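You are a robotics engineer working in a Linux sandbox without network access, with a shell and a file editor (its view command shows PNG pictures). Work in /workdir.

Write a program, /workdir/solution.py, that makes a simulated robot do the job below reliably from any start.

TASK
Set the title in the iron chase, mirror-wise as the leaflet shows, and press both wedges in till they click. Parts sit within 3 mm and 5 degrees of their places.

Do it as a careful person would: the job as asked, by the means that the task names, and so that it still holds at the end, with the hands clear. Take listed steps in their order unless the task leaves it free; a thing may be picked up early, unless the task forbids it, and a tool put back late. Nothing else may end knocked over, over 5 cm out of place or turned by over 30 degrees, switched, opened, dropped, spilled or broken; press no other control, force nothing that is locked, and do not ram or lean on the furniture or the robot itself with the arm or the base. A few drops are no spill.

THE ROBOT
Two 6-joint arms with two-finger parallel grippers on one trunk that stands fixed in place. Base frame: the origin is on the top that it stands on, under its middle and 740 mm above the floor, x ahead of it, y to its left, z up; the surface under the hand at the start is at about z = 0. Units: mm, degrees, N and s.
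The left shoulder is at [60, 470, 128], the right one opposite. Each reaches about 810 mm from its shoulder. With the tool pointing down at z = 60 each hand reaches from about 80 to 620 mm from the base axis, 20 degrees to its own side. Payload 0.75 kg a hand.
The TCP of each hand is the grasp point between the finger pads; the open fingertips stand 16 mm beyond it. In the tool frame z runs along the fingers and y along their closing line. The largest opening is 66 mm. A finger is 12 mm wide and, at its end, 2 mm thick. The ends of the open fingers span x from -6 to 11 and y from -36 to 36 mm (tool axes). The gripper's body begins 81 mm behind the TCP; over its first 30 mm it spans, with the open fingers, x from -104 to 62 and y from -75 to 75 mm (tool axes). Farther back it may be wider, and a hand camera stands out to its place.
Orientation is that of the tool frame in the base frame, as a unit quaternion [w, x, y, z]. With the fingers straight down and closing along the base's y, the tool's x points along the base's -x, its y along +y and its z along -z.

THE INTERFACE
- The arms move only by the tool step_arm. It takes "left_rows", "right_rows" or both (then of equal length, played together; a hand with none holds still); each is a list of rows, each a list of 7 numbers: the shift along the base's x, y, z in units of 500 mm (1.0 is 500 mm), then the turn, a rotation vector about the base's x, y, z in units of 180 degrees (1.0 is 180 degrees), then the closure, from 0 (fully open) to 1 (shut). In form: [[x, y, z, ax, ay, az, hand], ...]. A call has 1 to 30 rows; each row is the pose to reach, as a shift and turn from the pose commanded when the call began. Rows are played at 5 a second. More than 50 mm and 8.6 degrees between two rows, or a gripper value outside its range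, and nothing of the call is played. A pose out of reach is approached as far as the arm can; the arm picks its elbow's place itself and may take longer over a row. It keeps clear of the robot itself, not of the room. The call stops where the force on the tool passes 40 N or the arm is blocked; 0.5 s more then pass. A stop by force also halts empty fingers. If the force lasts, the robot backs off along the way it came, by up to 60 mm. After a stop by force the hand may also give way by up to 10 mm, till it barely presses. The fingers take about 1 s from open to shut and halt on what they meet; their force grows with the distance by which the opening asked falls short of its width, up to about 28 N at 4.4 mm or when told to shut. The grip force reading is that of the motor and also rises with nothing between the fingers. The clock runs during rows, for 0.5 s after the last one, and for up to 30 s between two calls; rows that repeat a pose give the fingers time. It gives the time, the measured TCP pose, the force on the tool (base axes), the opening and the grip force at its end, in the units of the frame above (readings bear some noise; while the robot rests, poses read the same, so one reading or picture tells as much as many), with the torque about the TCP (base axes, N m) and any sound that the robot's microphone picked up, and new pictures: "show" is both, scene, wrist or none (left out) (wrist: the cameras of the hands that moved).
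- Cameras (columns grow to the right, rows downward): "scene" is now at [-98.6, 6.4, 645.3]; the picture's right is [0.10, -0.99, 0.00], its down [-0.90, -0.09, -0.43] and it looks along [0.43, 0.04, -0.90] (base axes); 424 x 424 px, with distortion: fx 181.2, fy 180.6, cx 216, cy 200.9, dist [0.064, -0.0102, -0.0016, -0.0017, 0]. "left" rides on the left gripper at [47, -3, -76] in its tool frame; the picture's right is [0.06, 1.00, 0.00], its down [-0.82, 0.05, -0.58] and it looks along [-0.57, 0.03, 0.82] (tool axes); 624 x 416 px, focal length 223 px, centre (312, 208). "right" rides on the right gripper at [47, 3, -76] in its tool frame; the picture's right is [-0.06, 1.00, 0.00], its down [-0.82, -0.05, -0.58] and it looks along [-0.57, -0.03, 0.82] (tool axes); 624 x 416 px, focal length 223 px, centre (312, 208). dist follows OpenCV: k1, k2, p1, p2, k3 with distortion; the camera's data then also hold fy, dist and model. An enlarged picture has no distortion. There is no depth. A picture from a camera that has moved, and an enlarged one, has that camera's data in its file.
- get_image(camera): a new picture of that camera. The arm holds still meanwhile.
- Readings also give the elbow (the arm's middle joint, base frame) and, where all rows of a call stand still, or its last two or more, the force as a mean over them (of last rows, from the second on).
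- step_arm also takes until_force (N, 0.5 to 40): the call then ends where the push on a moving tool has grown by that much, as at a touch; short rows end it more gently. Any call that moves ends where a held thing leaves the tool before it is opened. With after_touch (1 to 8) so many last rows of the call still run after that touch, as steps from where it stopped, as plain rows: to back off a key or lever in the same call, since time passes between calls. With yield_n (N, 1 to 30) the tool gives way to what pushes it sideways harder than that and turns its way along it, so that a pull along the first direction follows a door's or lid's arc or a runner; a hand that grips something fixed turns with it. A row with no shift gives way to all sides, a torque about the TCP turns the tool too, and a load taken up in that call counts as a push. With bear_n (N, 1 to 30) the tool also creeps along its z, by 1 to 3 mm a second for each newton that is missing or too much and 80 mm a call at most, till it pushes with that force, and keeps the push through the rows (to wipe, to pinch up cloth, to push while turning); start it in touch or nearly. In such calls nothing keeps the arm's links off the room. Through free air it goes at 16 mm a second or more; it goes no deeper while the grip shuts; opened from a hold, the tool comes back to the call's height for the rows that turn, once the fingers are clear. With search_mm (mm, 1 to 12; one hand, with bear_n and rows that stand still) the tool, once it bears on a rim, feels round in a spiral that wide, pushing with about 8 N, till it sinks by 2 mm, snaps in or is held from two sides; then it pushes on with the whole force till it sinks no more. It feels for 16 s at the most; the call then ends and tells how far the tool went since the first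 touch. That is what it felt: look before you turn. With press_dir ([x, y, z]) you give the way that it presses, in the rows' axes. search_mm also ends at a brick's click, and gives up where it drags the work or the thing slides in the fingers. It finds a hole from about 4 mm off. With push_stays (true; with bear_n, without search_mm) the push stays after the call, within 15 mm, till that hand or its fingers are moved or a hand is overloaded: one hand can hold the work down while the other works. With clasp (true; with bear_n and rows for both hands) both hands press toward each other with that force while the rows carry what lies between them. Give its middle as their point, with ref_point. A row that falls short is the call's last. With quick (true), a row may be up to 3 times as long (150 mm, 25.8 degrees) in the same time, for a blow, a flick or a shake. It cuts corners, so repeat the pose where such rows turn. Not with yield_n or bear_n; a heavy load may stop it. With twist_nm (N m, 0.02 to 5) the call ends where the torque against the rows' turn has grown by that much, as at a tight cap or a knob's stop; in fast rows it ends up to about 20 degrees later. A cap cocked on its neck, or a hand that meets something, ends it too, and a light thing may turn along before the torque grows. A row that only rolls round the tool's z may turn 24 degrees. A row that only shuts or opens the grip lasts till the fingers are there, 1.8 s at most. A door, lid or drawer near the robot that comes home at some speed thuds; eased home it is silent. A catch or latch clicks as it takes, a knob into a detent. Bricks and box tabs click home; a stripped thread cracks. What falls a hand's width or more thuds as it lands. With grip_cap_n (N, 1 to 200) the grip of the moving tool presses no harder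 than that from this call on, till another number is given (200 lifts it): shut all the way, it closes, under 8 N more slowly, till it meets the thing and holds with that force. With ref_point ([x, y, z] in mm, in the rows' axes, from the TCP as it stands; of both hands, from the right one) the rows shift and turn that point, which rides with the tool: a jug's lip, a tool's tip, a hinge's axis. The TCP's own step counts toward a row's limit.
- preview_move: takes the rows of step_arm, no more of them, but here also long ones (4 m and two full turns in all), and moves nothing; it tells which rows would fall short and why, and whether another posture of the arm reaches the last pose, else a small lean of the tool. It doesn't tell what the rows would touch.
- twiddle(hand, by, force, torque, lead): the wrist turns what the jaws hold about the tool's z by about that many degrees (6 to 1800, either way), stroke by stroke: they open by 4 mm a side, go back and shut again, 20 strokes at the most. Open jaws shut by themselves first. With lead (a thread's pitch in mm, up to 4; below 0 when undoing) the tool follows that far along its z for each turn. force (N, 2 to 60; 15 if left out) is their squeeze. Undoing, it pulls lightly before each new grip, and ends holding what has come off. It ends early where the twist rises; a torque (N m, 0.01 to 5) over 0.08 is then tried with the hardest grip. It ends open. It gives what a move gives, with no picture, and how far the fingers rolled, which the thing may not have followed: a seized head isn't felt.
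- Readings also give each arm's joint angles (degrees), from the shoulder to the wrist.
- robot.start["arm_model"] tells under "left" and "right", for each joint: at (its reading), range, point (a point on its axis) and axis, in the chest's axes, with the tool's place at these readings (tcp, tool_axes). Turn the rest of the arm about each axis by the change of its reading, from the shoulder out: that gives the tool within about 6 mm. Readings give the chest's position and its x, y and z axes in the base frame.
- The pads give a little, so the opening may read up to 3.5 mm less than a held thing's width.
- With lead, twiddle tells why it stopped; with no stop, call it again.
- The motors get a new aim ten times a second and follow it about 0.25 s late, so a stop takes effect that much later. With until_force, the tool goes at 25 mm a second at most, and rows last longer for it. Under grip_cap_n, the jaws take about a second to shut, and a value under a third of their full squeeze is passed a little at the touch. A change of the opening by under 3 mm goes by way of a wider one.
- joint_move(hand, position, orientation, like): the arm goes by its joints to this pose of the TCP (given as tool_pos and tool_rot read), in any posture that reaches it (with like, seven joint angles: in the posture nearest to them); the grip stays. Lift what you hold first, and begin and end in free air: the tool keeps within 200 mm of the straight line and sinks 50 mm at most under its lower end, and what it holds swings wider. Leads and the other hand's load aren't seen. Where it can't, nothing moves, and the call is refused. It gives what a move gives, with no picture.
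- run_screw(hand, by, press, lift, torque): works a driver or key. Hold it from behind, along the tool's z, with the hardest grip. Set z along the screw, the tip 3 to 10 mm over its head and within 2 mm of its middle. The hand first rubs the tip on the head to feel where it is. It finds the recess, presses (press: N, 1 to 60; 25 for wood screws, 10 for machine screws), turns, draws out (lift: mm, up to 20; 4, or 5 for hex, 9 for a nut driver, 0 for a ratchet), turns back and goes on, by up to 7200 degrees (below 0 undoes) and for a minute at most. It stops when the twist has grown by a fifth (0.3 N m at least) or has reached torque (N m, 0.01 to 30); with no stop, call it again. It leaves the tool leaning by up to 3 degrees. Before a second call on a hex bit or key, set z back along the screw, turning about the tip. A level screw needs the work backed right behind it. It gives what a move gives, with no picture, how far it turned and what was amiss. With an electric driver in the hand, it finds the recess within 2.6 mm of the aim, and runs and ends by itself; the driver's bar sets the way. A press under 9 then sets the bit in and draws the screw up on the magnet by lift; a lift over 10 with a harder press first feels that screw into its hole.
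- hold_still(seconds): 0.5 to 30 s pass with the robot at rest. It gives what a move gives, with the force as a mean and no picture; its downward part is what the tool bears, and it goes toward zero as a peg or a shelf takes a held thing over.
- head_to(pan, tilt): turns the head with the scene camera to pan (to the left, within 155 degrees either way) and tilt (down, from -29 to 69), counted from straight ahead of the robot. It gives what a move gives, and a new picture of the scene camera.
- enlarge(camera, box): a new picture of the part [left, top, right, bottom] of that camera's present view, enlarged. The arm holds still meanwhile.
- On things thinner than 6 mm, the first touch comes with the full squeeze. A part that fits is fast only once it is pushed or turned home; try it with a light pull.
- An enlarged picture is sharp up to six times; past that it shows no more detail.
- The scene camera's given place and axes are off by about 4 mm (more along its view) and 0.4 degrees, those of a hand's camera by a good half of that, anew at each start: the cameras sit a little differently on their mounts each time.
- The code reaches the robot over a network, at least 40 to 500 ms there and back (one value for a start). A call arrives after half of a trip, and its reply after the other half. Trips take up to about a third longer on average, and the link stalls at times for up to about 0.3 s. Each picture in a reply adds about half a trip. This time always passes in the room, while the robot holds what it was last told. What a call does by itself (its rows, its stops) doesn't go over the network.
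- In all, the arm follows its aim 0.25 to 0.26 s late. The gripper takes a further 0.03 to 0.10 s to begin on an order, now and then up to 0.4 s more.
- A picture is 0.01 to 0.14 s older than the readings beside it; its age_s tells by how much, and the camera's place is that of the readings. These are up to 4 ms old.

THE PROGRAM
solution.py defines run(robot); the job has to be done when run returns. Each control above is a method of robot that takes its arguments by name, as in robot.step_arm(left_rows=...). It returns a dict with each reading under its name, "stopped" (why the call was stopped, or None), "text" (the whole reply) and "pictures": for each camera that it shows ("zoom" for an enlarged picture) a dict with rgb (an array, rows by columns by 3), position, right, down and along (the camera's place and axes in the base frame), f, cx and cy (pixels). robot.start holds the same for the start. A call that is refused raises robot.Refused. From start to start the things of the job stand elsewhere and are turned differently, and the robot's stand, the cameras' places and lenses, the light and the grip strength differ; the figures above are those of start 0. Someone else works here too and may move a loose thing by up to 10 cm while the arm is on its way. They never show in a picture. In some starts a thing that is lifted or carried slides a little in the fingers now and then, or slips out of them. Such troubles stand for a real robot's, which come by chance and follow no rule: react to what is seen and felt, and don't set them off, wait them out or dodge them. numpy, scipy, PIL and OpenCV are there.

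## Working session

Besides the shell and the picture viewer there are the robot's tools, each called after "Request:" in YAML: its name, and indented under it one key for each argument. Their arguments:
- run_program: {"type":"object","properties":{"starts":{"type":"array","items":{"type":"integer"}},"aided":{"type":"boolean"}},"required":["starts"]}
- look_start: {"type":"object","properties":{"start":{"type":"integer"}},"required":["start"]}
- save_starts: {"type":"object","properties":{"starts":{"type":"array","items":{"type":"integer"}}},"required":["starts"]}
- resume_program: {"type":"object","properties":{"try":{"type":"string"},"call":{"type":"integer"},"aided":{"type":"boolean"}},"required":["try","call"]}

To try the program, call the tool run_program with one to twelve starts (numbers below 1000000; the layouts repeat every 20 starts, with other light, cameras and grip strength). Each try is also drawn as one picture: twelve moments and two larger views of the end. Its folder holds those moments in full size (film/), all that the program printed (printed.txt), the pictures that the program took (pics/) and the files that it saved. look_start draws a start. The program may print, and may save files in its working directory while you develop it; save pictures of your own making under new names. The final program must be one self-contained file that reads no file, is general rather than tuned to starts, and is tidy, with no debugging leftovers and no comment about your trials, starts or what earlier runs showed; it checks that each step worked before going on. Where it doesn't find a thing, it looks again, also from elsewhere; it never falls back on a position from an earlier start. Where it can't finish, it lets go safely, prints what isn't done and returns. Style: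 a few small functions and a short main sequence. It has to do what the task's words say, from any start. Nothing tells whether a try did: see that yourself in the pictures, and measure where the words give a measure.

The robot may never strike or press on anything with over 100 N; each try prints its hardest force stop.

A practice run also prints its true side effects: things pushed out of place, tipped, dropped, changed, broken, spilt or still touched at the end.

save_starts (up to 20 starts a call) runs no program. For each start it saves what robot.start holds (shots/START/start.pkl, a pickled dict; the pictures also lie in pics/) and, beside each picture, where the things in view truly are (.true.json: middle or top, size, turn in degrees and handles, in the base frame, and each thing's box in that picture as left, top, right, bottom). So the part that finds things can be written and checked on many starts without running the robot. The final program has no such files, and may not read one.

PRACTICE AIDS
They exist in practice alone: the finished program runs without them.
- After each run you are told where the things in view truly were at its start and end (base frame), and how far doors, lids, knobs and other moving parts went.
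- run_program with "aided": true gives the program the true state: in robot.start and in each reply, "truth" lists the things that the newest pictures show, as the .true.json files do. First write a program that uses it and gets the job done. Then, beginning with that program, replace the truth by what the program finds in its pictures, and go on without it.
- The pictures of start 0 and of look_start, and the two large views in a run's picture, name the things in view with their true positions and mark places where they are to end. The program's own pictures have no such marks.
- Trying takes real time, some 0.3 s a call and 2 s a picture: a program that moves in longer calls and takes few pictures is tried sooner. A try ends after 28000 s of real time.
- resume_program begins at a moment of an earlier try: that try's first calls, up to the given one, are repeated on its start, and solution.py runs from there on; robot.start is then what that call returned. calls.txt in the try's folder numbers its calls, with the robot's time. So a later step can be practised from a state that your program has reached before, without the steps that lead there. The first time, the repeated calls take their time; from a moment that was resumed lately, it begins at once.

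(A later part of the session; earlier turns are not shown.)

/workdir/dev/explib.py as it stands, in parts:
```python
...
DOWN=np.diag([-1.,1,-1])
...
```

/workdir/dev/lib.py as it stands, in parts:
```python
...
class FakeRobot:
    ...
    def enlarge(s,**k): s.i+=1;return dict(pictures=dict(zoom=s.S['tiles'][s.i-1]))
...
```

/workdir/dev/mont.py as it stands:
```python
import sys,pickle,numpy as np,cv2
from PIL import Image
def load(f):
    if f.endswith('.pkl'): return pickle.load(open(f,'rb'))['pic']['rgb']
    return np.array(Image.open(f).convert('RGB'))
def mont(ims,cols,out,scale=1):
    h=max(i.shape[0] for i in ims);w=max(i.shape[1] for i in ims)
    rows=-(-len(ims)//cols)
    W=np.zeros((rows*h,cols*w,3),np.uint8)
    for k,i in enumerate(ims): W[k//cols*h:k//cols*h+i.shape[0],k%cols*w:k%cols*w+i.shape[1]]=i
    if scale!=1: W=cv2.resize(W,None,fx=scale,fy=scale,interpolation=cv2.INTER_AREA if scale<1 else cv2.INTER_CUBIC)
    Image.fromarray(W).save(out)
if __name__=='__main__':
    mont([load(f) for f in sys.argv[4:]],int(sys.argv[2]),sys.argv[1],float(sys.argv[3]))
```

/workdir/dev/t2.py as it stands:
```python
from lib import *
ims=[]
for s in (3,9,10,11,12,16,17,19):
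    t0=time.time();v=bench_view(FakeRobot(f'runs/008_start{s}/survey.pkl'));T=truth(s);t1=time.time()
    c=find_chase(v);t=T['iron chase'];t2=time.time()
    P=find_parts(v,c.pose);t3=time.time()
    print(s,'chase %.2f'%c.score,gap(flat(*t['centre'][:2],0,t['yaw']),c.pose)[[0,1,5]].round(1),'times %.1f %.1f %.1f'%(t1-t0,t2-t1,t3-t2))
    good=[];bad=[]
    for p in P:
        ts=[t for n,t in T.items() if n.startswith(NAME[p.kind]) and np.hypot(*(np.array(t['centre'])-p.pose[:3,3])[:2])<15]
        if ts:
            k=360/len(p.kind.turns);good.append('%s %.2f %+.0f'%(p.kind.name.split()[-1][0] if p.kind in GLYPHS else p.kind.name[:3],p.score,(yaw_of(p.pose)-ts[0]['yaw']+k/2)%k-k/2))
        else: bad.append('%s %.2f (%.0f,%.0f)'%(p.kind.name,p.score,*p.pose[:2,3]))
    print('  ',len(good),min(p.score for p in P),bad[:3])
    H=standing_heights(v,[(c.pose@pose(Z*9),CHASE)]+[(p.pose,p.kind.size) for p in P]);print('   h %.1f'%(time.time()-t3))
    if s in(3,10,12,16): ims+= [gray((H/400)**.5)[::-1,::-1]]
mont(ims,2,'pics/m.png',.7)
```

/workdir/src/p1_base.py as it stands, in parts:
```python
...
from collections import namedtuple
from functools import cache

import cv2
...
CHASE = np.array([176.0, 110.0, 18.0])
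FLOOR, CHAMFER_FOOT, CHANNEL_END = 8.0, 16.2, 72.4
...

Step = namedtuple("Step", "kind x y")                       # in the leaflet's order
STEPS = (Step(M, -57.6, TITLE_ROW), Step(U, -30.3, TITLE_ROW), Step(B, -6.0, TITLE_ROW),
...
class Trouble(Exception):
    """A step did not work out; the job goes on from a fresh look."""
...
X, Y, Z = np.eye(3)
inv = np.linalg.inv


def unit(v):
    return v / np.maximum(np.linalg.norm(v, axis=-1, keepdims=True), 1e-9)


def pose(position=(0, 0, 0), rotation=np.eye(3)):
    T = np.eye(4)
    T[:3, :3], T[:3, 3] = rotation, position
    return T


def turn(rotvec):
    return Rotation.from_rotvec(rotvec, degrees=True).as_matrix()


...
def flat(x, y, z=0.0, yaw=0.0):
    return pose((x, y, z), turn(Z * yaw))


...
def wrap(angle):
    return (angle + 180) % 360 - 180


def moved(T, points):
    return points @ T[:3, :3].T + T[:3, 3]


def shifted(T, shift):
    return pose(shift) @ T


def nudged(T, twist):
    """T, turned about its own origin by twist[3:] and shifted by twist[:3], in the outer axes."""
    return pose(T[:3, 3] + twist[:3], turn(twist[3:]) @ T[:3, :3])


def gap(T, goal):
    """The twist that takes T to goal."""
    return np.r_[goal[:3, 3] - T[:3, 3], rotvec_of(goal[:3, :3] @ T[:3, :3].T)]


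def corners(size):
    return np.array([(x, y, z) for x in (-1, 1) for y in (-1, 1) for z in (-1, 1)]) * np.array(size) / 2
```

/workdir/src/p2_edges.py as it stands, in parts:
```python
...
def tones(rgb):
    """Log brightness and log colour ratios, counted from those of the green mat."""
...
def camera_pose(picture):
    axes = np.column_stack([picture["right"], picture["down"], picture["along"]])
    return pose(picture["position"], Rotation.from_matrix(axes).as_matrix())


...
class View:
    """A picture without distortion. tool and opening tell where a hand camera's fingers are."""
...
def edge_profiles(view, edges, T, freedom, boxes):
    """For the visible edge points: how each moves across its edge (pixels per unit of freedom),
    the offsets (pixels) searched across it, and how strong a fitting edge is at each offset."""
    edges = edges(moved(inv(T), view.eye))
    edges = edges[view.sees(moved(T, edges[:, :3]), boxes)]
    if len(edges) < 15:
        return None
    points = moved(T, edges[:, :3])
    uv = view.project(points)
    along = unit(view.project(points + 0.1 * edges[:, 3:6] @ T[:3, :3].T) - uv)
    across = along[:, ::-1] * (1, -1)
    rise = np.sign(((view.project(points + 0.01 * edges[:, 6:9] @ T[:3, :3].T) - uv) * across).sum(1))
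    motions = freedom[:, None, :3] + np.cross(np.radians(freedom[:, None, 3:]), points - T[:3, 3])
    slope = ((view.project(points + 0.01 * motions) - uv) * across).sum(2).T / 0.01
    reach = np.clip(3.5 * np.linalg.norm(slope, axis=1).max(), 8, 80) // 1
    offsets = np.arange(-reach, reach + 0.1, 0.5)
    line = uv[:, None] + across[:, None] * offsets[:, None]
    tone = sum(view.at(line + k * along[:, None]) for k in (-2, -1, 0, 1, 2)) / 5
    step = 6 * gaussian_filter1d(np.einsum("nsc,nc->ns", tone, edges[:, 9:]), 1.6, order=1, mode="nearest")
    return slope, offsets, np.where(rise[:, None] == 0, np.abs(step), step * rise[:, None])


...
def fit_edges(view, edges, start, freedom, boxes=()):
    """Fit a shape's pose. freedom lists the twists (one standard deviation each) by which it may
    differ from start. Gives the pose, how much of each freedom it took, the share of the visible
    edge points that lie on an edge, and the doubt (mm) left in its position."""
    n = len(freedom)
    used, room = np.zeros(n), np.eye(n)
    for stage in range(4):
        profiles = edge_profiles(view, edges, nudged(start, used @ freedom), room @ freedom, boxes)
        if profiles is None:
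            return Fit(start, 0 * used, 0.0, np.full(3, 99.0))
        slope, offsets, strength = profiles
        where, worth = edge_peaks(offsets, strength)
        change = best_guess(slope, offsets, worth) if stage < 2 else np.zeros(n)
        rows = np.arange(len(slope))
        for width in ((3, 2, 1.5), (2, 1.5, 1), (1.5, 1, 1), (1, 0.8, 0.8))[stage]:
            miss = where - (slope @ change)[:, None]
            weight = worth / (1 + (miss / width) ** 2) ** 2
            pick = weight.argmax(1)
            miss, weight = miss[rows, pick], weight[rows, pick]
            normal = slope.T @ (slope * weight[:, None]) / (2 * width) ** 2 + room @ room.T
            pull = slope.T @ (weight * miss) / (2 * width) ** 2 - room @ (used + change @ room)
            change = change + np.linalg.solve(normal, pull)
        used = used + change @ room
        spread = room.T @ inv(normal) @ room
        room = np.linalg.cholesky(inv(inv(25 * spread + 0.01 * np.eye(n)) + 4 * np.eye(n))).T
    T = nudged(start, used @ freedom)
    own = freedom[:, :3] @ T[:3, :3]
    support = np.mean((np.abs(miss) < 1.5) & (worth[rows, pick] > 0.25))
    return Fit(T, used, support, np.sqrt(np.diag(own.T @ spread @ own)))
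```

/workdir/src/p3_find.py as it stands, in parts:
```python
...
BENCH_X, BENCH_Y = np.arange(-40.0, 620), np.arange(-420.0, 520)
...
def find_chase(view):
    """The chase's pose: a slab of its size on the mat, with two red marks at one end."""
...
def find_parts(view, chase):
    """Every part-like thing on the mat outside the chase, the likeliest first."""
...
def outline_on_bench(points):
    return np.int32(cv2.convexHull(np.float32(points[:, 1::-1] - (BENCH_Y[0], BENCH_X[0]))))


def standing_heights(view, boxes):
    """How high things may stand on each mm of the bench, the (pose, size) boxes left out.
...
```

View /workdir/pics/m.png

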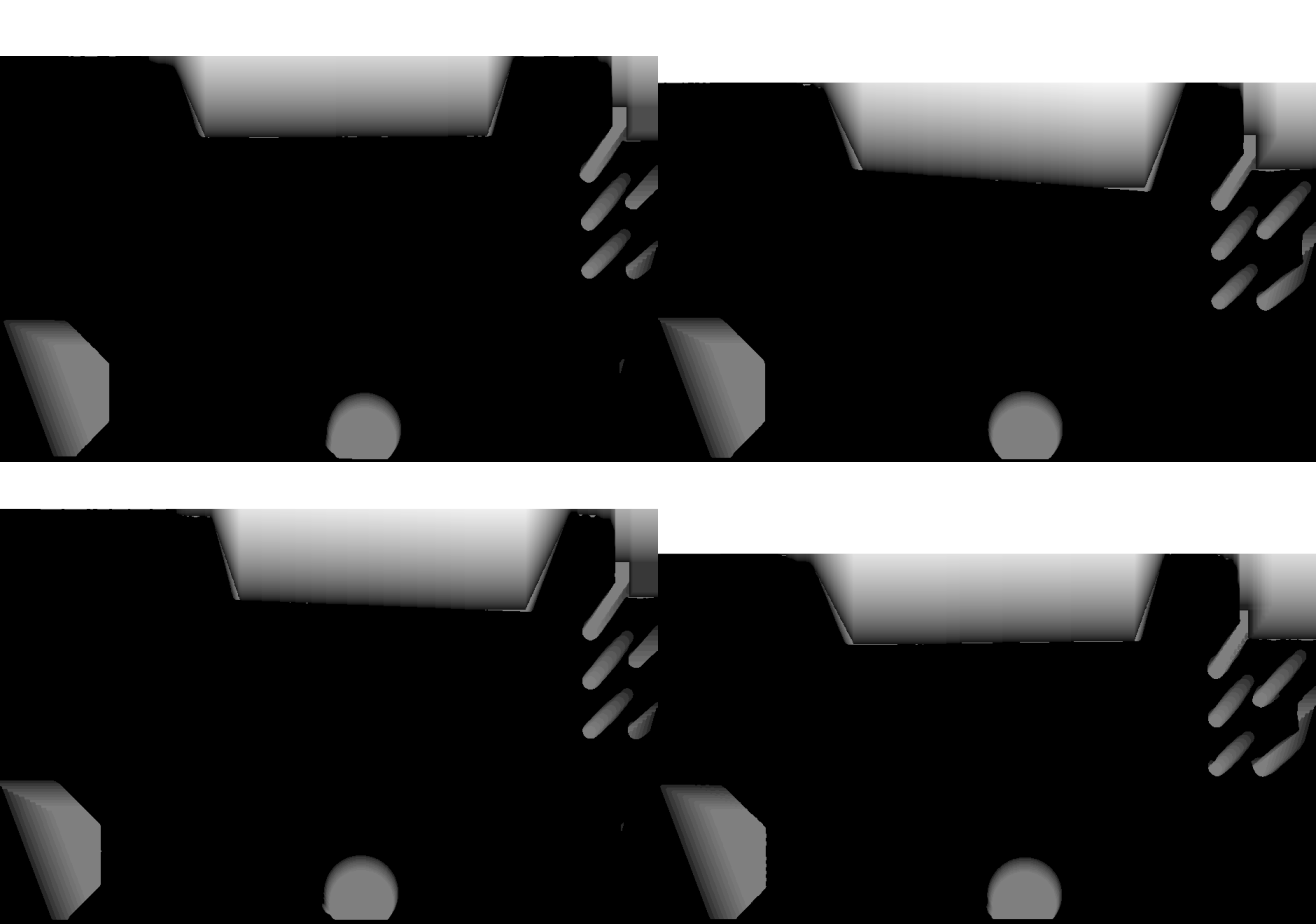

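Request:
run_program:
  starts: [0]
  aided: true

```text
start 0: the program ran to its end; ended at 19 s after 33 calls; force stops 0; side effects: none; picture: runs/009_start0/film.png
truly, at the start (base frame, mm): iron chase middle [301.0, 1.0, 9.0], turned -178.0 degrees; letter m type middle [206.0, -116.0, 12.0], turned 74.0 degrees; letter u type middle [103.0, 127.0, 12.0], turned -96.0 degrees; letter b type middle [405.0, -217.0, 12.0], turned -53.0 degrees; letter l type middle [172.0, 89.0, 12.0], turned -72.0 degrees; letter a type middle [311.0, 399.0, 12.0], turned -150.0 degrees; rosette type middle [148.0, 17.0, 12.0], turned -90.0 degrees; wooden spacer middle [321.0, 187.0, 10.0], turned -51.0 degrees; wooden spacer middle [284.0, -178.0, 10.0], turned -70.0 degrees; red wedge middle [291.0, 125.0, 11.0], turned 5.0 degrees; orange wedge middle [464.0, 316.0, 11.0], turned 173.0 degrees; title leaflet middle [476.0, 41.0, 147.0], turned -90.0 degrees; green handle middle [375.0, -275.0, 45.0], turned -90.0 degrees; red handle middle [305.0, -275.0, 45.0], turned -90.0 degrees; blue handle middle [235.0, -275.0, 45.0], turned -90.0 degrees; white handle middle [335.0, -340.0, 45.0], turned -90.0 degrees
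truly, at the end (base frame, mm): iron chase middle [301.0, 1.0, 9.0], turned -178.0 degrees; letter m type middle [206.0, -116.0, 12.0], turned 74.0 degrees; letter u type middle [103.0, 127.0, 12.0], turned -96.0 degrees; letter b type middle [405.0, -217.0, 12.0], turned -53.0 degrees; letter l type middle [172.0, 89.0, 12.0], turned -72.0 degrees; letter a type middle [311.0, 399.0, 12.0], turned -150.0 degrees; rosette type middle [148.0, 17.0, 12.0], turned -90.0 degrees; wooden spacer middle [321.0, 187.0, 10.0], turned -51.0 degrees; wooden spacer middle [284.0, -178.0, 10.0], turned -70.0 degrees; red wedge middle [291.0, 125.0, 11.0], turned 5.0 degrees; orange wedge middle [464.0, 316.0, 11.0], turned 173.0 degrees; iron tool stand middle [310.0, -520.0, 17.0], turned -90.0 degrees; title leaflet middle [476.0, 41.0, 147.0], turned -90.0 degrees; ferrule middle [225.0, -465.0, 7.0], turned -90.0 degrees; ferrule middle [225.0, -520.0, 7.0], turned -90.0 degrees; tool leaflet middle [481.0, -520.0, 147.0], turned -90.0 degrees
rm is stretched; short by 280.0 mm and 0.0 degrees; no clear posture reaches the last pose from here)', 'left hand would fall short': 'row 1 (row 1: the arm is stretched; short by 280.0 mm and 0.0 degrees; no clear posture reaches the last pose from here)', 'truth': [{'name': 'iron chase', 'centre': [301.0, 1.0, 9.0], 'size': [176.0, 110.0, 18.0], 'yaw': -178.0, 'tilt': 0, 'foot_top_z': [0.0, 18.0]}, {'name': 'letter m type', 'centre': [206.0, -116.0, 12.0], 'size': [29.0, 30.0, 23.0], 'yaw': 74.0, 'tilt': 0, 'foot_top_z': [0.0, 23.0]}, {'name': 'letter u type', 'centre': [103.0, 127.0, 12.0], 'size': [25.0, 30.0, 23.0], 'yaw': -96.0, 'tilt': 0, 'foot_top_z': [0.0, 23.0]}, {'name': 'letter b type', 'centre': [405.0, -217.0, 12.0], 'size':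 [23.0, 30.0, 23.0], 'yaw': -53.0, 'tilt': 0, 'foot_top_z': [0.0, 23.0]}, {'name': 'letter l type', 'centre': [172.0, 89.0, 12.0], 'size': [21.0, 30.0, 23.0], 'yaw': -72.0, 'tilt': 0, 'foot_top_z': [0.0, 23.0]}, {'name': 'letter a type', 'centre': [311.0, 399.0, 12.0], 'size': [27.0, 30.0, 23.0], 'yaw': -150.0, 'tilt': 0, 'foot_top_z': [0.0, 23.0]}, {'name': 'rosette type', 'centre': [148.0, 17.0, 12.0], 'size': [22.0, 22.0, 23.0], 'yaw': -90.0, 'tilt': 0, 'foot_top_z': [0.0, 23.0]}, {'name': 'wooden spacer', 'centre': [321.0, 187.0, 10.0], 'size': [52.0, 22.0, 20.0], 'yaw': -51.0, 'tilt': 0, 'foot_top_z': [0.0, 20.0]}, {'name': 'wooden spacer', 'centre': [284.0, -178.0, 10.0], 'size': [52.0, 22.0, 20.0], 'yaw': -70.0, 'tilt': 0, 'foot_top_z': [0.0, 20.0]}, {'name': 'red wedge', 'centre': [291.0, 125.0, 11.0], 'size': [16.0, 30.0, 22.0], 'yaw': 5.0, 'tilt': 0, 'foot_top_z': [0.0, 22.0]}, {'name': 'orange wedge', 'centre': [464.0, 316.0, 11.0], 'size': [16.0, 22.0, 22.0], 'yaw': 173.0, 'tilt': 0, 'foot_top_z': [0.0, 22.0]}, {'name': 'iron tool stand', 'centre': [310.0, -520.0, 17.0], 'size': [250.0, 48.0, 34.0], 'yaw': -90.0, 'tilt': 0, 'foot_top_z': [0.0, 34.0]}, {'name': 'title leaflet', 'centre': [476.0, 41.0, 147.0], 'size': [420.0, 121.0, 295.0], 'yaw': -90.0, 'tilt': 0, 'foot_top_z': [0.0, 295.0]}, {'name': 'ferrule', 'centre': [225.0, -465.0, 7.0], 'size': [20.0, 19.0, 14.0], 'yaw': -90.0, 'tilt': 0, 'foot_top_z': [0.0, 14.0]}, {'name': 'ferrule', 'centre': [225.0, -520.0, 7.0], 'size': [20.0, 19.0, 14.0], 'yaw': -90.0, 'tilt': 0, 'foot_top_z': [0.0, 14.0]}, {'name': 'tool leaflet', 'centre': [481.0, -520.0, 147.0], 'size': [420.0, 121.0, 295.0], 'yaw': -90.0, 'tilt': 0, 'foot_top_z': [0.0, 295.0]}], 'pictures': {}}
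```

```bash
cd /workdir && cut -c1-420 runs/009_start0/printed.txt; cut -c1-260 runs/009_start0/pv.txt | head -40; python3 -c "
import pickle
s=pickle.load(open('shots/0/start.pkl','rb'));print(s['arm_model']['left']);print(s['arm_model']['right']);print([k for k in s])"
```

```text
{'stopped': None, 'text': 'every row is in reach', 'every row is in reach': '', 'truth': [{'name': 'iron chase', 'centre': [301.0, 1.0, 9.0], 'size': [176.0, 110.0, 18.0], 'yaw': -178.0, 'tilt': 0, 'foot_top_z': [0.0, 18.0]}, {'name': 'letter m type', 'centre': [206.0, -116.0, 12.0], 'size': [29.0, 30.0, 23.0], 'yaw': 74.0, 'tilt': 0, 'foot_top_z': [0.0, 23.0]}, {'name': 'letter u type', 'centre': [103.0, 127.0, 12.0
{'stopped': None, 'text': "left hand would fall short: row 1 (row 1: the arm would meet the robot's body; short by 38.0 mm and 0.0 degrees; no clear posture reaches the last pose from here)", 'left hand would fall short': "row 1 (row 1: the arm would meet the robot's body; short by 38.0 mm and 0.0 degrees; no clear posture reaches the last pose from here)", 'truth': [{'name': 'iron chase', 'centre': [301.0, 1.0, 9.0]
{'stopped': None, 'text': 'left hand would fall short: row 1 (row 1: the arm is stretched; short by 280.0 mm and 0.0 degrees; no clear posture reaches the last pose from here)', 'left hand would fall short': 'row 1 (row 1: the arm is stretched; short by 280.0 mm and 0.0 degrees; no clear posture reaches the last pose from here)', 'truth': [{'name': 'iron chase', 'centre': [301.0, 1.0, 9.0], 'size': [176.0, 110.0, 18.
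0 100 every row is in reach
0 85 every row is in reach
0 70 left hand would fall short: row 1 (row 1: the arm would meet the robot's body; short by 9.0 mm and 0.0 degrees; no clear posture reaches the last pose from here; it does with the tool turned by [-11.0, 11.0, 0.0] degrees about the base axes)
0 55 left hand would fall short: row 1 (row 1: the arm would meet the robot's body; short by 24.0 mm and 0.0 degrees; no clear posture reaches the last pose from here; it does with the tool turned by [-11.0, 11.0, 0.0] degrees about the base axes)
45 100 every row is in reach
45 85 left hand would fall short: row 1 (row 1: the arm would meet the robot's body; short by 7.0 mm and 2.0 degrees; no clear posture reaches the last pose from here; it does with the tool turned by [21.0, 21.0, 1.0] degrees about the base axes)
45 70 left hand would fall short: row 1 (row 1: the arm would meet the robot's body; short by 17.0 mm and 4.0 degrees; no clear posture reaches the last pose from here)
45 55 left hand would fall short: row 1 (row 1: the arm would meet the robot's body; short by 27.0 mm and 6.0 degrees; no clear posture reaches the last pose from here)
90 100 every row is in reach
90 85 left hand would fall short: row 1 (row 1: the arm would meet the robot's body; short by 21.0 mm and 10.0 degrees; no clear posture reaches the last pose from here)
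90 70 left hand would fall short: row 1 (row 1: the arm would meet the robot's body; short by 34.0 mm and 15.0 degrees; no clear posture reaches the last pose from here)
90 55 left hand would fall short: row 1 (row 1: the arm would meet the robot's body; short by 48.0 mm and 20.0 degrees; no clear posture reaches the last pose from here)
135 100 left hand would fall short: row 1 (row 1: joint 6 at its end (1 is at the shoulder); short by 54.0 mm and 40.0 degrees; another posture of the arm reaches the last pose)
135 85 left hand would fall short: row 1 (row 1: joint 6 at its end (1 is at the shoulder); short by 59.0 mm and 41.0 degrees; no clear posture reaches the last pose from here; it does with the tool turned by [-11.0, 11.0, 0.0] degrees about the base axes)
135 70 left hand would fall short: row 1 (row 1: joint 6 at its end (1 is at the shoulder); short by 64.0 mm and 42.0 degrees; no clear posture reaches the last pose from here)
135 55 left hand would fall short: row 1 (row 1: joint 6 at its end (1 is at the shoulder); short by 69.0 mm and 43.0 degrees; no clear posture reaches the last pose from here)
-170 100 left hand would fall short: row 1 (row 1: the arm would meet the robot's body; short by 9.0 mm and 8.0 degrees; no clear posture reaches the last pose from here; it does with the tool turned by [15.0, 3.0, 0.0] degrees about the base axes)
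-170 85 left hand would fall short: row 1 (row 1: the arm would meet the robot's body; short by 16.0 mm and 14.0 degrees; no clear posture reaches the last pose from here; it does with the tool turned by [15.0, 3.0, 0.0] degrees about the base axes)
-170 70 left hand would fall short: row 1 (row 1: the arm would meet the robot's body; short by 23.0 mm and 19.0 degrees; no clear posture reaches the last pose from here; it does with the tool turned by [15.0, 3.0, 0.0] degrees about the base axes)
-170 55 left hand would fall short: row 1 (row 1: the arm would meet the robot's body; short by 29.0 mm and 23.0 degrees; no clear posture reaches the last pose from here; it does with the tool turned by [17.0, 25.0, 0.0] degrees about the base axes)
-90 100 every row is in reach
-90 85 left hand would fall short: row 1 (row 1: the arm would meet the robot's body; short by 18.0 mm and 9.0 degrees; no clear posture reaches the last pose from here)
-90 70 left hand would fall short: row 1 (row 1: the arm would meet the robot's body; short by 33.0 mm and 14.0 degrees; no clear posture reaches the last pose from here)
-90 55 left hand would fall short: row 1 (row 1: the arm would meet the robot's body; short by 47.0 mm and 19.0 degrees; no clear posture reaches the last pose from here)
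-45 100 every row is in reach
-45 85 left hand would fall short: row 1 (row 1: the arm would meet the robot's body; short by 11.0 mm and 3.0 degrees; no clear posture reaches the last pose from here; it does with the tool turned by [-21.0, 21.0, -1.0] degrees about the base axes)
-45 70 left hand would fall short: row 1 (row 1: the arm would meet the robot's body; short by 27.0 mm and 6.0 degrees; no clear posture reaches the last pose from here)
-45 55 left hand would fall short: row 1 (row 1: the arm would meet the robot's body; short by 42.0 mm and 9.0 degrees; no clear posture reaches the last pose from here)
{'at': [39.7, 3.61, 0.0, 88.45, 0.03, 89.11, 39.44], 'range': [[-175.0, 175.0], [-104.0, 70.0], [0.0, 0.0], [2.0, 178.0], [-175.0, 175.0], [-105.0, 126.0], [-175.0, 175.0]], 'point': [[60.0, 470.0, -48.0], [60.0, 470.0, 0.0], [60.0, 470.0, 0.0], [120.3, 420.0, 295.7], [274.0, 292.3, 288.5], [350.9, 228.5, 284.9], [349.3, 229.8, 180.2]], 'axis': [[0.0, 0.0, -1.0], [0.6387, 0.7694, 0.0], [0.0, 0.0, 0.0], [0.6387, 0.7694, 0.0], [-0.7689, 0.6383, 0.036], [0.6387, 0.7695, -0.0005], [0.016, -0.0127, 0.9998]], 'slides': [False, False, False, False, False, False, False], 'tcp': [347.8, 231.0, 85.2], 'tool_axes': [[-0.9999, 0.0035, 0.0153], [0.0037, 0.9999, 0.0126], [-0.0152, 0.0127, -0.9998]]}
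{'at': [55.49, 35.26, 0.0, 40.9, 0.05, 105.22, 55.02], 'range': [[-175.0, 175.0], [-104.0, 70.0], [0.0, 0.0], [2.0, 178.0], [-175.0, 175.0], [-105.0, 126.0], [-175.0, 175.0]], 'point': [[60.0, -470.0, -48.0], [60.0, -470.0, 0.0], [60.0, -470.0, 0.0], [185.7, -287.2, 210.6], [295.7, -127.2, 258.5], [350.7, -47.2, 282.4], [349.2, -49.2, 177.7]], 'axis': [[0.0, 0.0, 1.0], [-0.824, 0.5666, 0.0], [0.0, 0.0, 0.0], [-0.824, 0.5666, 0.0], [0.5501, 0.8001, 0.2393], [-0.8241, 0.5664, 0.0009], [-0.0143, -0.0192, -0.9997]], 'slides': [False, False, False, False, False, False, False], 'tcp': [347.9, -51.1, 82.7], 'tool_axes': [[-0.9999, -0.0075, 0.0136], [-0.0078, 0.9998, -0.0191], [-0.0135, -0.0192, -0.9997]]}
['stopped', 'text', 't', 'left_tool_pos', 'left_tool_rot', 'left_wrist_force', 'left_moment', 'left_grip_width', 'left_grasp_force', 'left_joint angles', 'left_elbow', 'right_tool_pos', 'right_tool_rot', 'right_wrist_force', 'right_moment', 'right_grip_width', 'right_grasp_force', 'right_joint angles', 'right_elbow', 'chest position', 'chest axes', 'head pan, tilt', 'pictures', 'arm_model']
```

```bash
cd /workdir && ls runs/009_start0/film && python3 dev/mont.py pics/m.png 2 1 $(ls runs/009_start0/film/* | tail -2) $(ls runs/007_start7/film/* | sed -n '4p;6p')
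```

```text
00_0s.png
01_0s.png
02_6s.png
03_6s.png
04_6s.png
05_11s.png
06_11s.png
07_16s.png
08_16s.png
09_16s.png
10_19s.png
11_19s.png
```

View /workdir/pics/m.png

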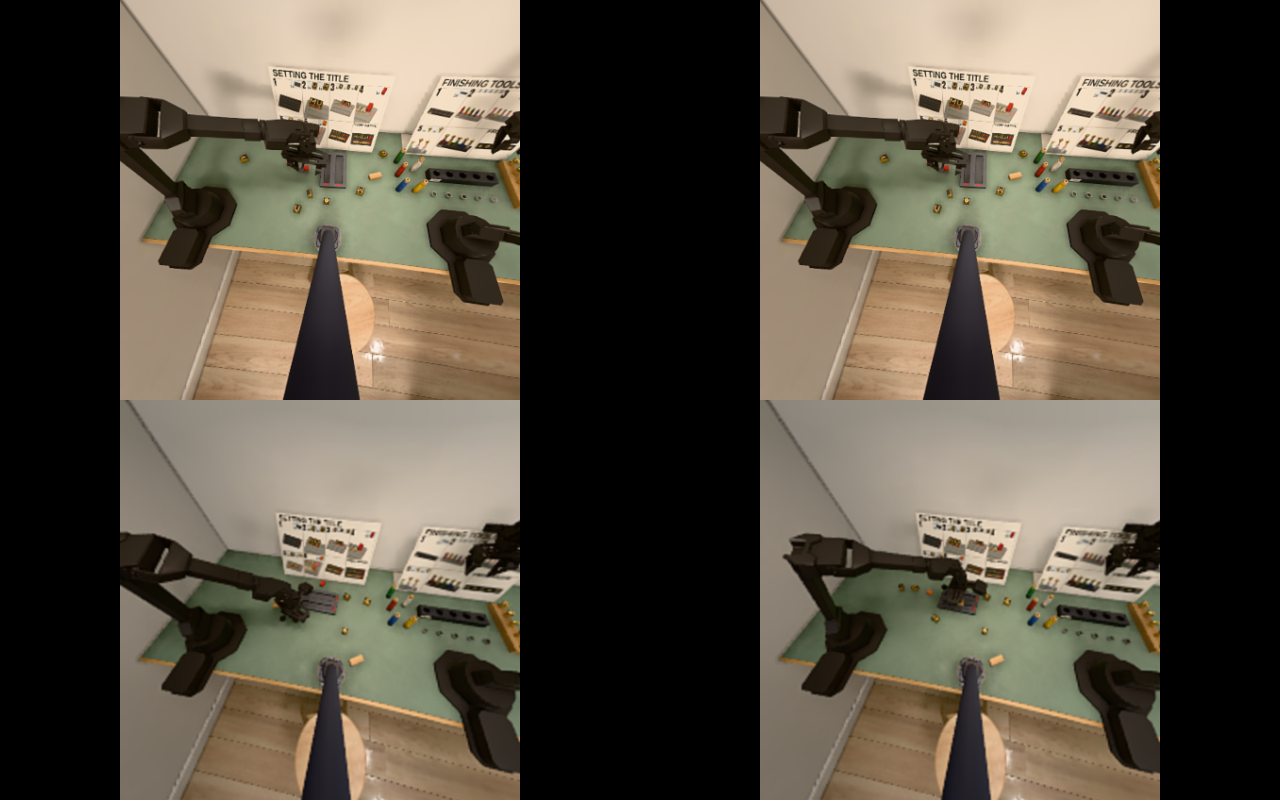

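```bash
cd /workdir
python3 - <<'EOF'
s=open('src/p2_edges.py').read()
s=s.replace('''    the offsets (pixels) searched across it, and how strong a fitting edge is at each offset."""''','''    the offsets (pixels) searched across it, how strong a fitting edge is at each offset, and
    along which axis its edge runs."""''')
s=s.replace('''    return slope, offsets, np.where(rise[:, None] == 0, np.abs(step), step * rise[:, None])''','''    strength = np.where(rise[:, None] == 0, np.abs(step), step * rise[:, None])
    return slope, offsets, strength, np.abs(edges[:, 3:6]).argmax(1)''')
s=s.replace("slope, offsets, strength = profiles","slope, offsets, strength, axis = profiles")
s=s.replace('''    support = np.mean((np.abs(miss) < 1.5) & (worth[rows, pick] > 0.25))
''','''    on_edge = (np.abs(miss) < 1.5) & (worth[rows, pick] > 0.25)
    support = min((on_edge[axis == k].sum() + 1) / (np.sum(axis == k) + 2) for k in (0, 1))
''')
s=s.replace('''the share of the visible
    edge points that lie on an edge, and the doubt (mm) left in its position."""''','''the share of the visible
    edge points that lie on an edge (the lesser of lengthwise and crosswise), and the doubt (mm)
    left in its position."""''')
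open('src/p2_edges.py','w').write(s)
s=open('src/p1_base.py').read()
s=s.replace('''def corners(size):''','''def line(start, goal, shift=25.0, angle=5.5, spin=0.0):
    """Poses in even steps from start to goal, which spin by that much about z on the way."""
    twist = gap(nudged(start, np.r_[0, 0, 0, 0, 0, spin]), goal)
    count = int(max(np.linalg.norm(twist[:3]) / shift, np.linalg.norm(twist[3:] + Z * spin) / angle)) + 1
    return [nudged(nudged(start, np.r_[0, 0, 0, 0, 0, share * spin]), share * twist)
            for share in np.arange(1, count + 1) / count]


def corners(size):''')
s=s.replace("inv = np.linalg.inv\n","DOWN = np.diag([-1.0, 1, -1])                               # the fingers point down, closing along y\ninv = np.linalg.inv\n")
open('src/p1_base.py','w').write(s)
EOF
cat > src/p4_arm.py <<'EOF'
# ---------------------------------------------------------------------------------------------
# An arm: soft joints with friction, readings that are off, and a camera that tells by how much

JOINTS = [0, 1, 3, 4, 5, 6]
JOINT_DOUBT = np.array([0.7, 1, 1, 2, 2.5, 4])              # how far a joint may be from its reading
SAG = np.array([0, -1.1, -0.5, 0, 0, 0])                    # how far a command must lead its joint,
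FRICTION = np.array([0.17, 0.7, 0.45, 0.15, 0.1, 0.28])     # and this much more the way that it moves
WIDEST, FINGERTIP = 66.0, 16.0
HAND_VIEW = [107, 0, 517, 273]                              # the fingers and what lies below them


class Arm:
    def __init__(self, robot, side):
        self.robot, self.side = robot, side
        model, chest = robot.start["arm_model"][side], np.array(robot.start["chest position"])
        self.at, self.limits = np.array(model["at"])[JOINTS], np.array(model["range"])[JOINTS]
        self.axes, self.pivots = unit(np.array(model["axis"])[JOINTS]), np.array(model["point"])[JOINTS] + chest
        self.home = pose(model["tcp"] + chest, Rotation.from_matrix(np.transpose(model["tool_axes"])).as_matrix())
        self.sag, self.friction = SAG.copy(), FRICTION.copy()
        self.error, self.doubt = np.zeros(6), 1.0           # true minus read joints; share of JOINT_DOUBT
        self.closure, self.load = 0.0, None                 # load: the held Part, posed in the tool's frame
        self.read(robot.start)
        self.command = self.forward(self.q)[0]
        self.camera = inv(self.command) @ camera_pose(robot.start["pictures"][side])

    def forward(self, q):
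        """The tool's pose at joint angles q, and its twist for a degree of each joint."""
        T, axes, pivots = np.eye(4), [], []
        for rotation, axis, pivot in zip(turn(self.axes * (q - self.at)[:, None]), self.axes, self.pivots):
            axes.append(T[:3, :3] @ axis)
            pivots.append(moved(T, pivot))
            T = T @ pose(pivot - rotation @ pivot, rotation)
        T = T @ self.home
        return T, np.hstack([np.radians(np.cross(axes, T[:3, 3] - pivots)), axes])

    def joints(self, goal, q=None):
        """The joint angles for a tool pose, found from q on; None if it is out of reach."""
        fresh, q = q is None, self.at if q is None else q
        for _ in range(20):
            T, twists = self.forward(q)
            step = np.linalg.solve(twists.T, gap(T, goal))
            q = q + step / max(1, np.abs(step[:5]).max() / 25)
            if np.abs(step).max() < 0.05:
                return wrap(q) if fresh else q
        return None

    def reaches(self, q):
        """Whether these joint angles keep away from the joints' ends and from a straight elbow."""
        return q is not None and (np.abs(q - self.limits.mean(1)) < np.ptp(self.limits, axis=1) / 2 - 9).all() and q[2] > 24

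    def read(self, reply):
        w, *xyz = reply[self.side + "_tool_rot"]
        reading = pose(reply[self.side + "_tool_pos"], Rotation.from_quat([*xyz, w]).as_matrix())
        q = np.array(reply[self.side + "_joint angles"])[JOINTS]
        finer = self.joints(reading, q)
        self.q, self.opening = q if finer is None else finer, reply[self.side + "_grip_width"]

    @property
    def tool(self):
        """Where the tool truly is, as far as known."""
        return self.forward(self.q + self.error)[0]

    def commands(self, path):
        """The commands that lead the tool along a path of poses against sag and friction, and
        the way that each joint moves last."""
        q, way, commands = self.q, np.zeros(6), []
        for T in path:
            goal = self.joints(T, q + self.error)
            if goal is None:
                raise Trouble("a pose is out of reach")
            step = goal - self.error - q
            way, q = np.where(np.abs(step) > 0.04, (np.sign(step), q + step), (way, q))
            commands.append(q + self.sag + way * self.friction)
        return commands, way

    def rows(self, poses):
        rows = [[*gap(self.command, T) / np.repeat([500, 180], 3), self.closure] for T in poses]
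        return {self.side + "_rows": rows}

    def allowed(self, path):
        """Whether the robot would play this path without meeting itself."""
        commands = self.commands(path)[0]
        poses = [self.forward(q)[0] for q in commands[::-(len(commands) // 30 + 1)][::-1]]
        return "fall short" not in self.robot.preview_move(**self.rows(poses))["text"]

    def play(self, poses, **options):
        poses = [T for a, b in zip([self.command] + poses, poses) for T in line(a, b, 48, 8.3)]
        for first in range(0, len(poses), 20):
            reply = self.robot.step_arm(**self.rows(poses[first:first + 20]), **options)
            self.command = poses[:first + 20][-1]
            self.read(reply)
            if reply["stopped"]:
                raise Trouble(f"the {self.side} arm stopped: {reply['stopped']}")
        return reply

    def follow(self, path, touching=False):
        """Move along a path. In free air, learn the sag and friction from where the joints stop."""
        commands, way = self.commands(path)
        before = self.q
        self.play([self.forward(q)[0] for q in commands + commands[-1:]])
        surprise = np.abs(way) * (commands[-1] - self.q - self.sag - way * self.friction).clip(-0.6, 0.6)
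        if not touching:
            share = np.clip(0.5 + np.abs(self.q - before).max() / 20, 0, 1)
            self.sag += share * surprise
            self.friction = (self.friction + (1 - share) * way * surprise).clip(0.3 * FRICTION, 2 * FRICTION)

    def go(self, goal, step=10.0, touching=False):
        self.follow(line(self.tool, goal, step, step / 4), touching)

    def is_at(self, goal, slack=1.0):
        return (np.abs(gap(self.tool, goal)) < slack * np.array([0.6, 0.6, 1, 0.8, 0.8, 0.6])).all()

    def settle(self, goal, slack=1.0):
        for _ in range(5):
            if not self.is_at(goal, slack):
                self.go(goal)

    def grip(self, opening):
        self.closure = float(np.clip(1 - opening / WIDEST, 0, 1))
        self.play([self.command] * 2)

    def anchor(self):
        """Make the command known again, after a stop or at the start, by giving it in full."""
        self.command = self.forward(self.q + self.sag)[0]
        *xyz, w = Rotation.from_matrix(self.command[:3, :3]).as_quat()
        self.read(self.robot.joint_move(hand=self.side, position=list(self.command[:3, 3]), orientation=[w, *xyz]))

    def look(self):
        picture = self.robot.enlarge(camera=self.side, box=HAND_VIEW)["pictures"]["zoom"]
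        return View(tones(picture["rgb"]), picture, self.tool @ self.camera, self.tool, self.opening)

    def locate(self, view, edges, start, boxes, first):
        """Fit a thing on the bench in the hand's view, which also tells the joints' errors. Gives
        its pose, or None. first: whether the arm has come far since its last look."""
        doubt = JOINT_DOUBT * (self.doubt if first else 0.1)
        twists = -self.forward(self.q + self.error)[1] * doubt[:, None]
        twists[:, :3] += np.cross(np.radians(twists[:, 3:]), start[:3, 3] - view.tool[:3, 3])
        own = np.diag([3.5, 3.5, 2, 0.2, 0.2, 2.5] if first else [0.6, 0.6, 0.4, 0.1, 0.1, 0.4])
        fit = fit_edges(view, edges, start, np.vstack([twists, own]), boxes)
        if fit.support < 0.55:
            return None
        self.error += fit.used[:6] * doubt
        self.doubt = max(0.35, 0.7 * self.doubt)
        found = self.tool @ inv(view.tool) @ fit.pose
        view.tool, view.camera = self.tool, self.tool @ self.camera
        view.eye = view.camera[:3, 3]
        return found

    def check_load(self, view):
        """Measure how the held part sits in the fingers now."""
        kind, held = self.load
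        for slide in (1, 5):
            freedom = np.diag([slide, 0.6, slide, 0.4, 2 * slide, 0.4]).reshape(6, 2, 3) @ view.tool[:3, :3].T
            fit = fit_edges(view, partial(part_edges, kind), view.tool @ held, freedom.reshape(6, 6))
            if fit.support > 0.55:
                self.load = Part(kind, inv(view.tool) @ fit.pose)
                return
        raise Trouble(f"the {kind.name} is not seen in the fingers")


EOF
cat > src/p5_plan.py <<'EOF'
# ---------------------------------------------------------------------------------------------
# The bench, and ways across it

HOVER = 45.0                                                # over a part, to look and to carry
MAST, MAST_RADIUS = (-15, 0), 28


def hand_points(opening):
    """Points on the underside of the fingers and of the gripper's body, in the tool's frame."""
    fingers = [(x * wide, side * (opening / 2 + thick * out), z) for x in (-1, 1) for side in (-1, 1) for out in (0, 1)
               for z, wide, thick in ((16, 6, 2), (10, 7, 5), (3, 8, 8), (-10, 10, 14), (-25, 14, 22), (-50, 16, 30))]
    housing = [(x, y, z) for x in np.linspace(-104, 62, 12) for y in (-24, 0, 24) for z in (-75, -125)]
    rail = [(x, y, z) for x in (-22, 0, 22) for y in np.linspace(-75, 75, 11) for z in (-78, -115)]
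    return np.array(fingers + housing + rail)


class Bench:
    """Where the chase and the parts are, and what stands around them."""

    def __init__(self, view):
        self.chase = find_chase(view)
        self.loose = find_parts(view, self.chase)
        self.set = []                                       # Parts, posed in the chase's frame
        standing = standing_heights(view, self.boxes())
        standing[np.hypot(*np.meshgrid(BENCH_Y - MAST[1], BENCH_X - MAST[0])) < MAST_RADIUS] = 400
        self.standing = cv2.dilate(standing, cv2.getStructuringElement(cv2.MORPH_ELLIPSE, (15, 15)))

    def set_boxes(self):
        return [(self.chase @ part.pose, part.kind.size) for part in self.set]

    def boxes(self):
        chase = (self.chase @ pose(Z * CHASE[2] / 2), CHASE)
        return [chase] + self.set_boxes() + [(part.pose, part.kind.size) for part in self.loose]

    def heights(self):
        """How high things stand on each mm of the bench."""
        heights = self.standing.copy()
        for T, size in sorted(self.boxes(), key=lambda box: box[0][2, 3]):
            points = moved(T, corners(np.add(size, (5, 5, 2))))
            inside = cv2.fillConvexPoly(np.zeros(heights.shape, np.uint8), outline_on_bench(points), 1) > 0
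            heights[inside] = heights[inside].clip(min=points[:, 2].max())
        return heights


def clearance(heights, points):
    """How far the lowest of the points lies above what stands under it."""
    i, j = np.rint(points[:, :2] - (BENCH_X[0], BENCH_Y[0])).astype(int).clip(0, np.array(heights.shape) - 1).T
    return (points[:, 2] - heights[i, j]).min()


def has_room(arm, heights, tool, opening):
    """Whether the hand can come down to a pose from above."""
    return (clearance(heights, moved(tool, hand_points(opening))) > 2
            and all(arm.reaches(arm.joints(shifted(tool, Z * lift))) for lift in (0, HOVER + 10)))


def ways(arm, start, goal):
    """Paths between two tool poses: low before high, straight before round by the bench's middle."""
    spin = (arm.joints(goal) - arm.joints(start))[[0, 5]] @ arm.axes[[0, 5], 2]
    for level in (0, 25, 50, 80, 120):
        z = max(min(start[2, 3], goal[2, 3]) + level, goal[2, 3], min(start[2, 3], 150))
        first, last = (shifted(T, Z * max(z - T[2, 3], 0)) for T in (start, goal))
        for x in (None, 230, 170, 290):
            out, back = (T if x is None else shifted(T, X * (x - T[0, 3])) for T in (first, last))
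            legs = ((start, first, 0), (first, out, 0), (out, back, spin), (back, last, 0), (last, goal, 0))
            yield [T for a, b, turning in legs if a is not b for T in line(a, b, spin=turning)]


def travel(arm, bench, goal):
    """Take the hand and its load to a pose by a way that is clear."""
    heights, start, points = bench.heights(), arm.tool, hand_points(arm.opening)
    if arm.load:
        points = np.vstack([points, moved(arm.load.pose, corners(arm.load.kind.size))])
    needed = min(12, *(clearance(heights, moved(T, points)) - 3 for T in (start, goal)))
    for path in ways(arm, start, goal):
        fine = (T for a, b in zip([start] + path, path) for T in line(a, b, 10, 3))
        if all(clearance(heights, moved(T, points)) >= needed for T in fine) and arm.allowed(path):
            return arm.follow(path)
    raise Trouble(f"no clear way for the {arm.side} arm")


Grip = namedtuple("Grip", "arm hold width cost")            # hold: the tool's pose in the part's frame
TIP_HEIGHT, SPARE = 11.5, 15.0                              # fingertips over a part's foot; opening to spare


def grips(arms, kind):
    """Ways to hold an upright part, with a cost for leaning the hand."""
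    for arm, yaw, lean in product(arms, (0, 180, 90, 270), (0, 14, -14, 28, -28)):
        tip = pose(Z * (TIP_HEIGHT + 0.1 * abs(lean) - kind.size[2] / 2), turn(Z * yaw) @ turn(Y * lean) @ DOWN)
        hold = tip @ pose(-Z * FINGERTIP + X * 0.1 * lean)
        yield Grip(arm, hold, kind.size[1 if yaw % 180 == 0 else 0], abs(lean))


def strain(grip, at):
    """A cost for holding a part there: a leaning hand, a long reach, a wrist far round."""
    q = grip.arm.joints(at @ grip.hold)
    return grip.cost + max(55 - q[2], 0) / 3 + max(abs(q[5]) - 120, 0) / 10


def can_hold(grip, heights, at, spare=SPARE):
    return has_room(grip.arm, heights, at @ grip.hold, min(grip.width + spare, WIDEST))


def may_hold(grip, at):
    """Whether the robot's own body leaves room for holding a part there."""
    tool = at @ grip.hold
    return grip.arm.allowed(next(ways(grip.arm, grip.arm.tool, shifted(tool, Z * HOVER)), [])[:0] + [tool])


def slots(step):
    """The poses, in the chase's frame, in which a step's part looks right."""
    return [flat(step.x, step.y, FLOOR + step.kind.size[2] / 2, yaw) for yaw in step.kind.turns]


def free_spots(heights, kind):
    """Upright poses on the open bench, the roomiest first."""
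    room = cv2.distanceTransform(np.uint8(heights == 0), cv2.DIST_L2, 5)
    spots = [(x, y) for x in range(130, 360, 15) for y in range(-150, 151, 15)]
    worth = {(x, y): min(room[int(x - BENCH_X[0]), int(y - BENCH_Y[0])], 55) - np.hypot(x - 200, y) / 15 for x, y in spots}
    for x, y in sorted(spots, key=worth.get, reverse=True)[:40]:
        for yaw in range(0, 360, 45):
            yield flat(x, y, kind.size[2] / 2, yaw)


def plan(arms, bench, part, step):
    """How to move a part: a grip and its slot, or a grip and a spot on the bench from where
    another grip takes it to its slot."""
    heights, every = bench.heights(), list(grips(arms, part.kind))
    takes = [grip for grip in every if can_hold(grip, heights, part.pose) and may_hold(grip, part.pose)]
    sets = [(grip, slot) for grip, slot in product(every, slots(step))
            if abs((slot @ grip.hold)[1, 1]) > 0.9 and can_hold(grip, bench.standing, bench.chase @ slot, 8)]
    sets.sort(key=lambda way: strain(way[0], bench.chase @ way[1]))
    return takes, sets
EOF
python3 - <<'EOF'
s=open('/workdir/src/p1_base.py').read()
s=s.replace("from functools import cache\n","from functools import cache, partial\nfrom itertools import product\n")
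s=s.replace("Step = namedtuple","Part = namedtuple(\"Part\", \"kind pose\")\nStep = namedtuple")
open('/workdir/src/p1_base.py','w').write(s)
EOF
cat > dev/t3.py <<'EOF'
from lib import *
class R: start=pickle.load(open('shots/0/start.pkl','rb'))
for side,sg in(('left',1),('right',-1)):
    a=Arm(R,side)
    for z in(27,80):
      print([(r,None if q is None else round(q[2])) for r in (150,250,400,500,540,560,570,580,590,600) for q in [a.joints(pose((60+r*.6,sg*(470-r*.8),z),DOWN))]])
    t=time.time();q=a.joints(pose((200,0,30),turn(Z*170)@DOWN));print(q,time.time()-t,a.axes[[0,5],2])
EOF
python3 dev/t3.py
```

```text
[(150, 157), (250, 139), (400, 106), (500, 77), (540, 61), (560, 52), (570, 46), (580, 39), (590, 29), (600, None)]
[(150, 150), (250, 133), (400, 101), (500, 72), (540, 56), (560, 45), (570, 38), (580, 28), (590, None), (600, None)]
[  73.43   33.16   79.74   -0.04   67.07 -116.61] 0.0038805007934570312 [-1.  1.]
[(150, 157), (250, 139), (400, 106), (500, 77), (540, 61), (560, 52), (570, 46), (580, 39), (590, 29), (600, None)]
[(150, 150), (250, 133), (400, 101), (500, 72), (540, 56), (560, 45), (570, 38), (580, 28), (590, None), (600, None)]
[ 73.42  33.16  79.75  -0.05  67.1  -96.6 ] 0.003026247024536133 [ 1. -1.]
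```

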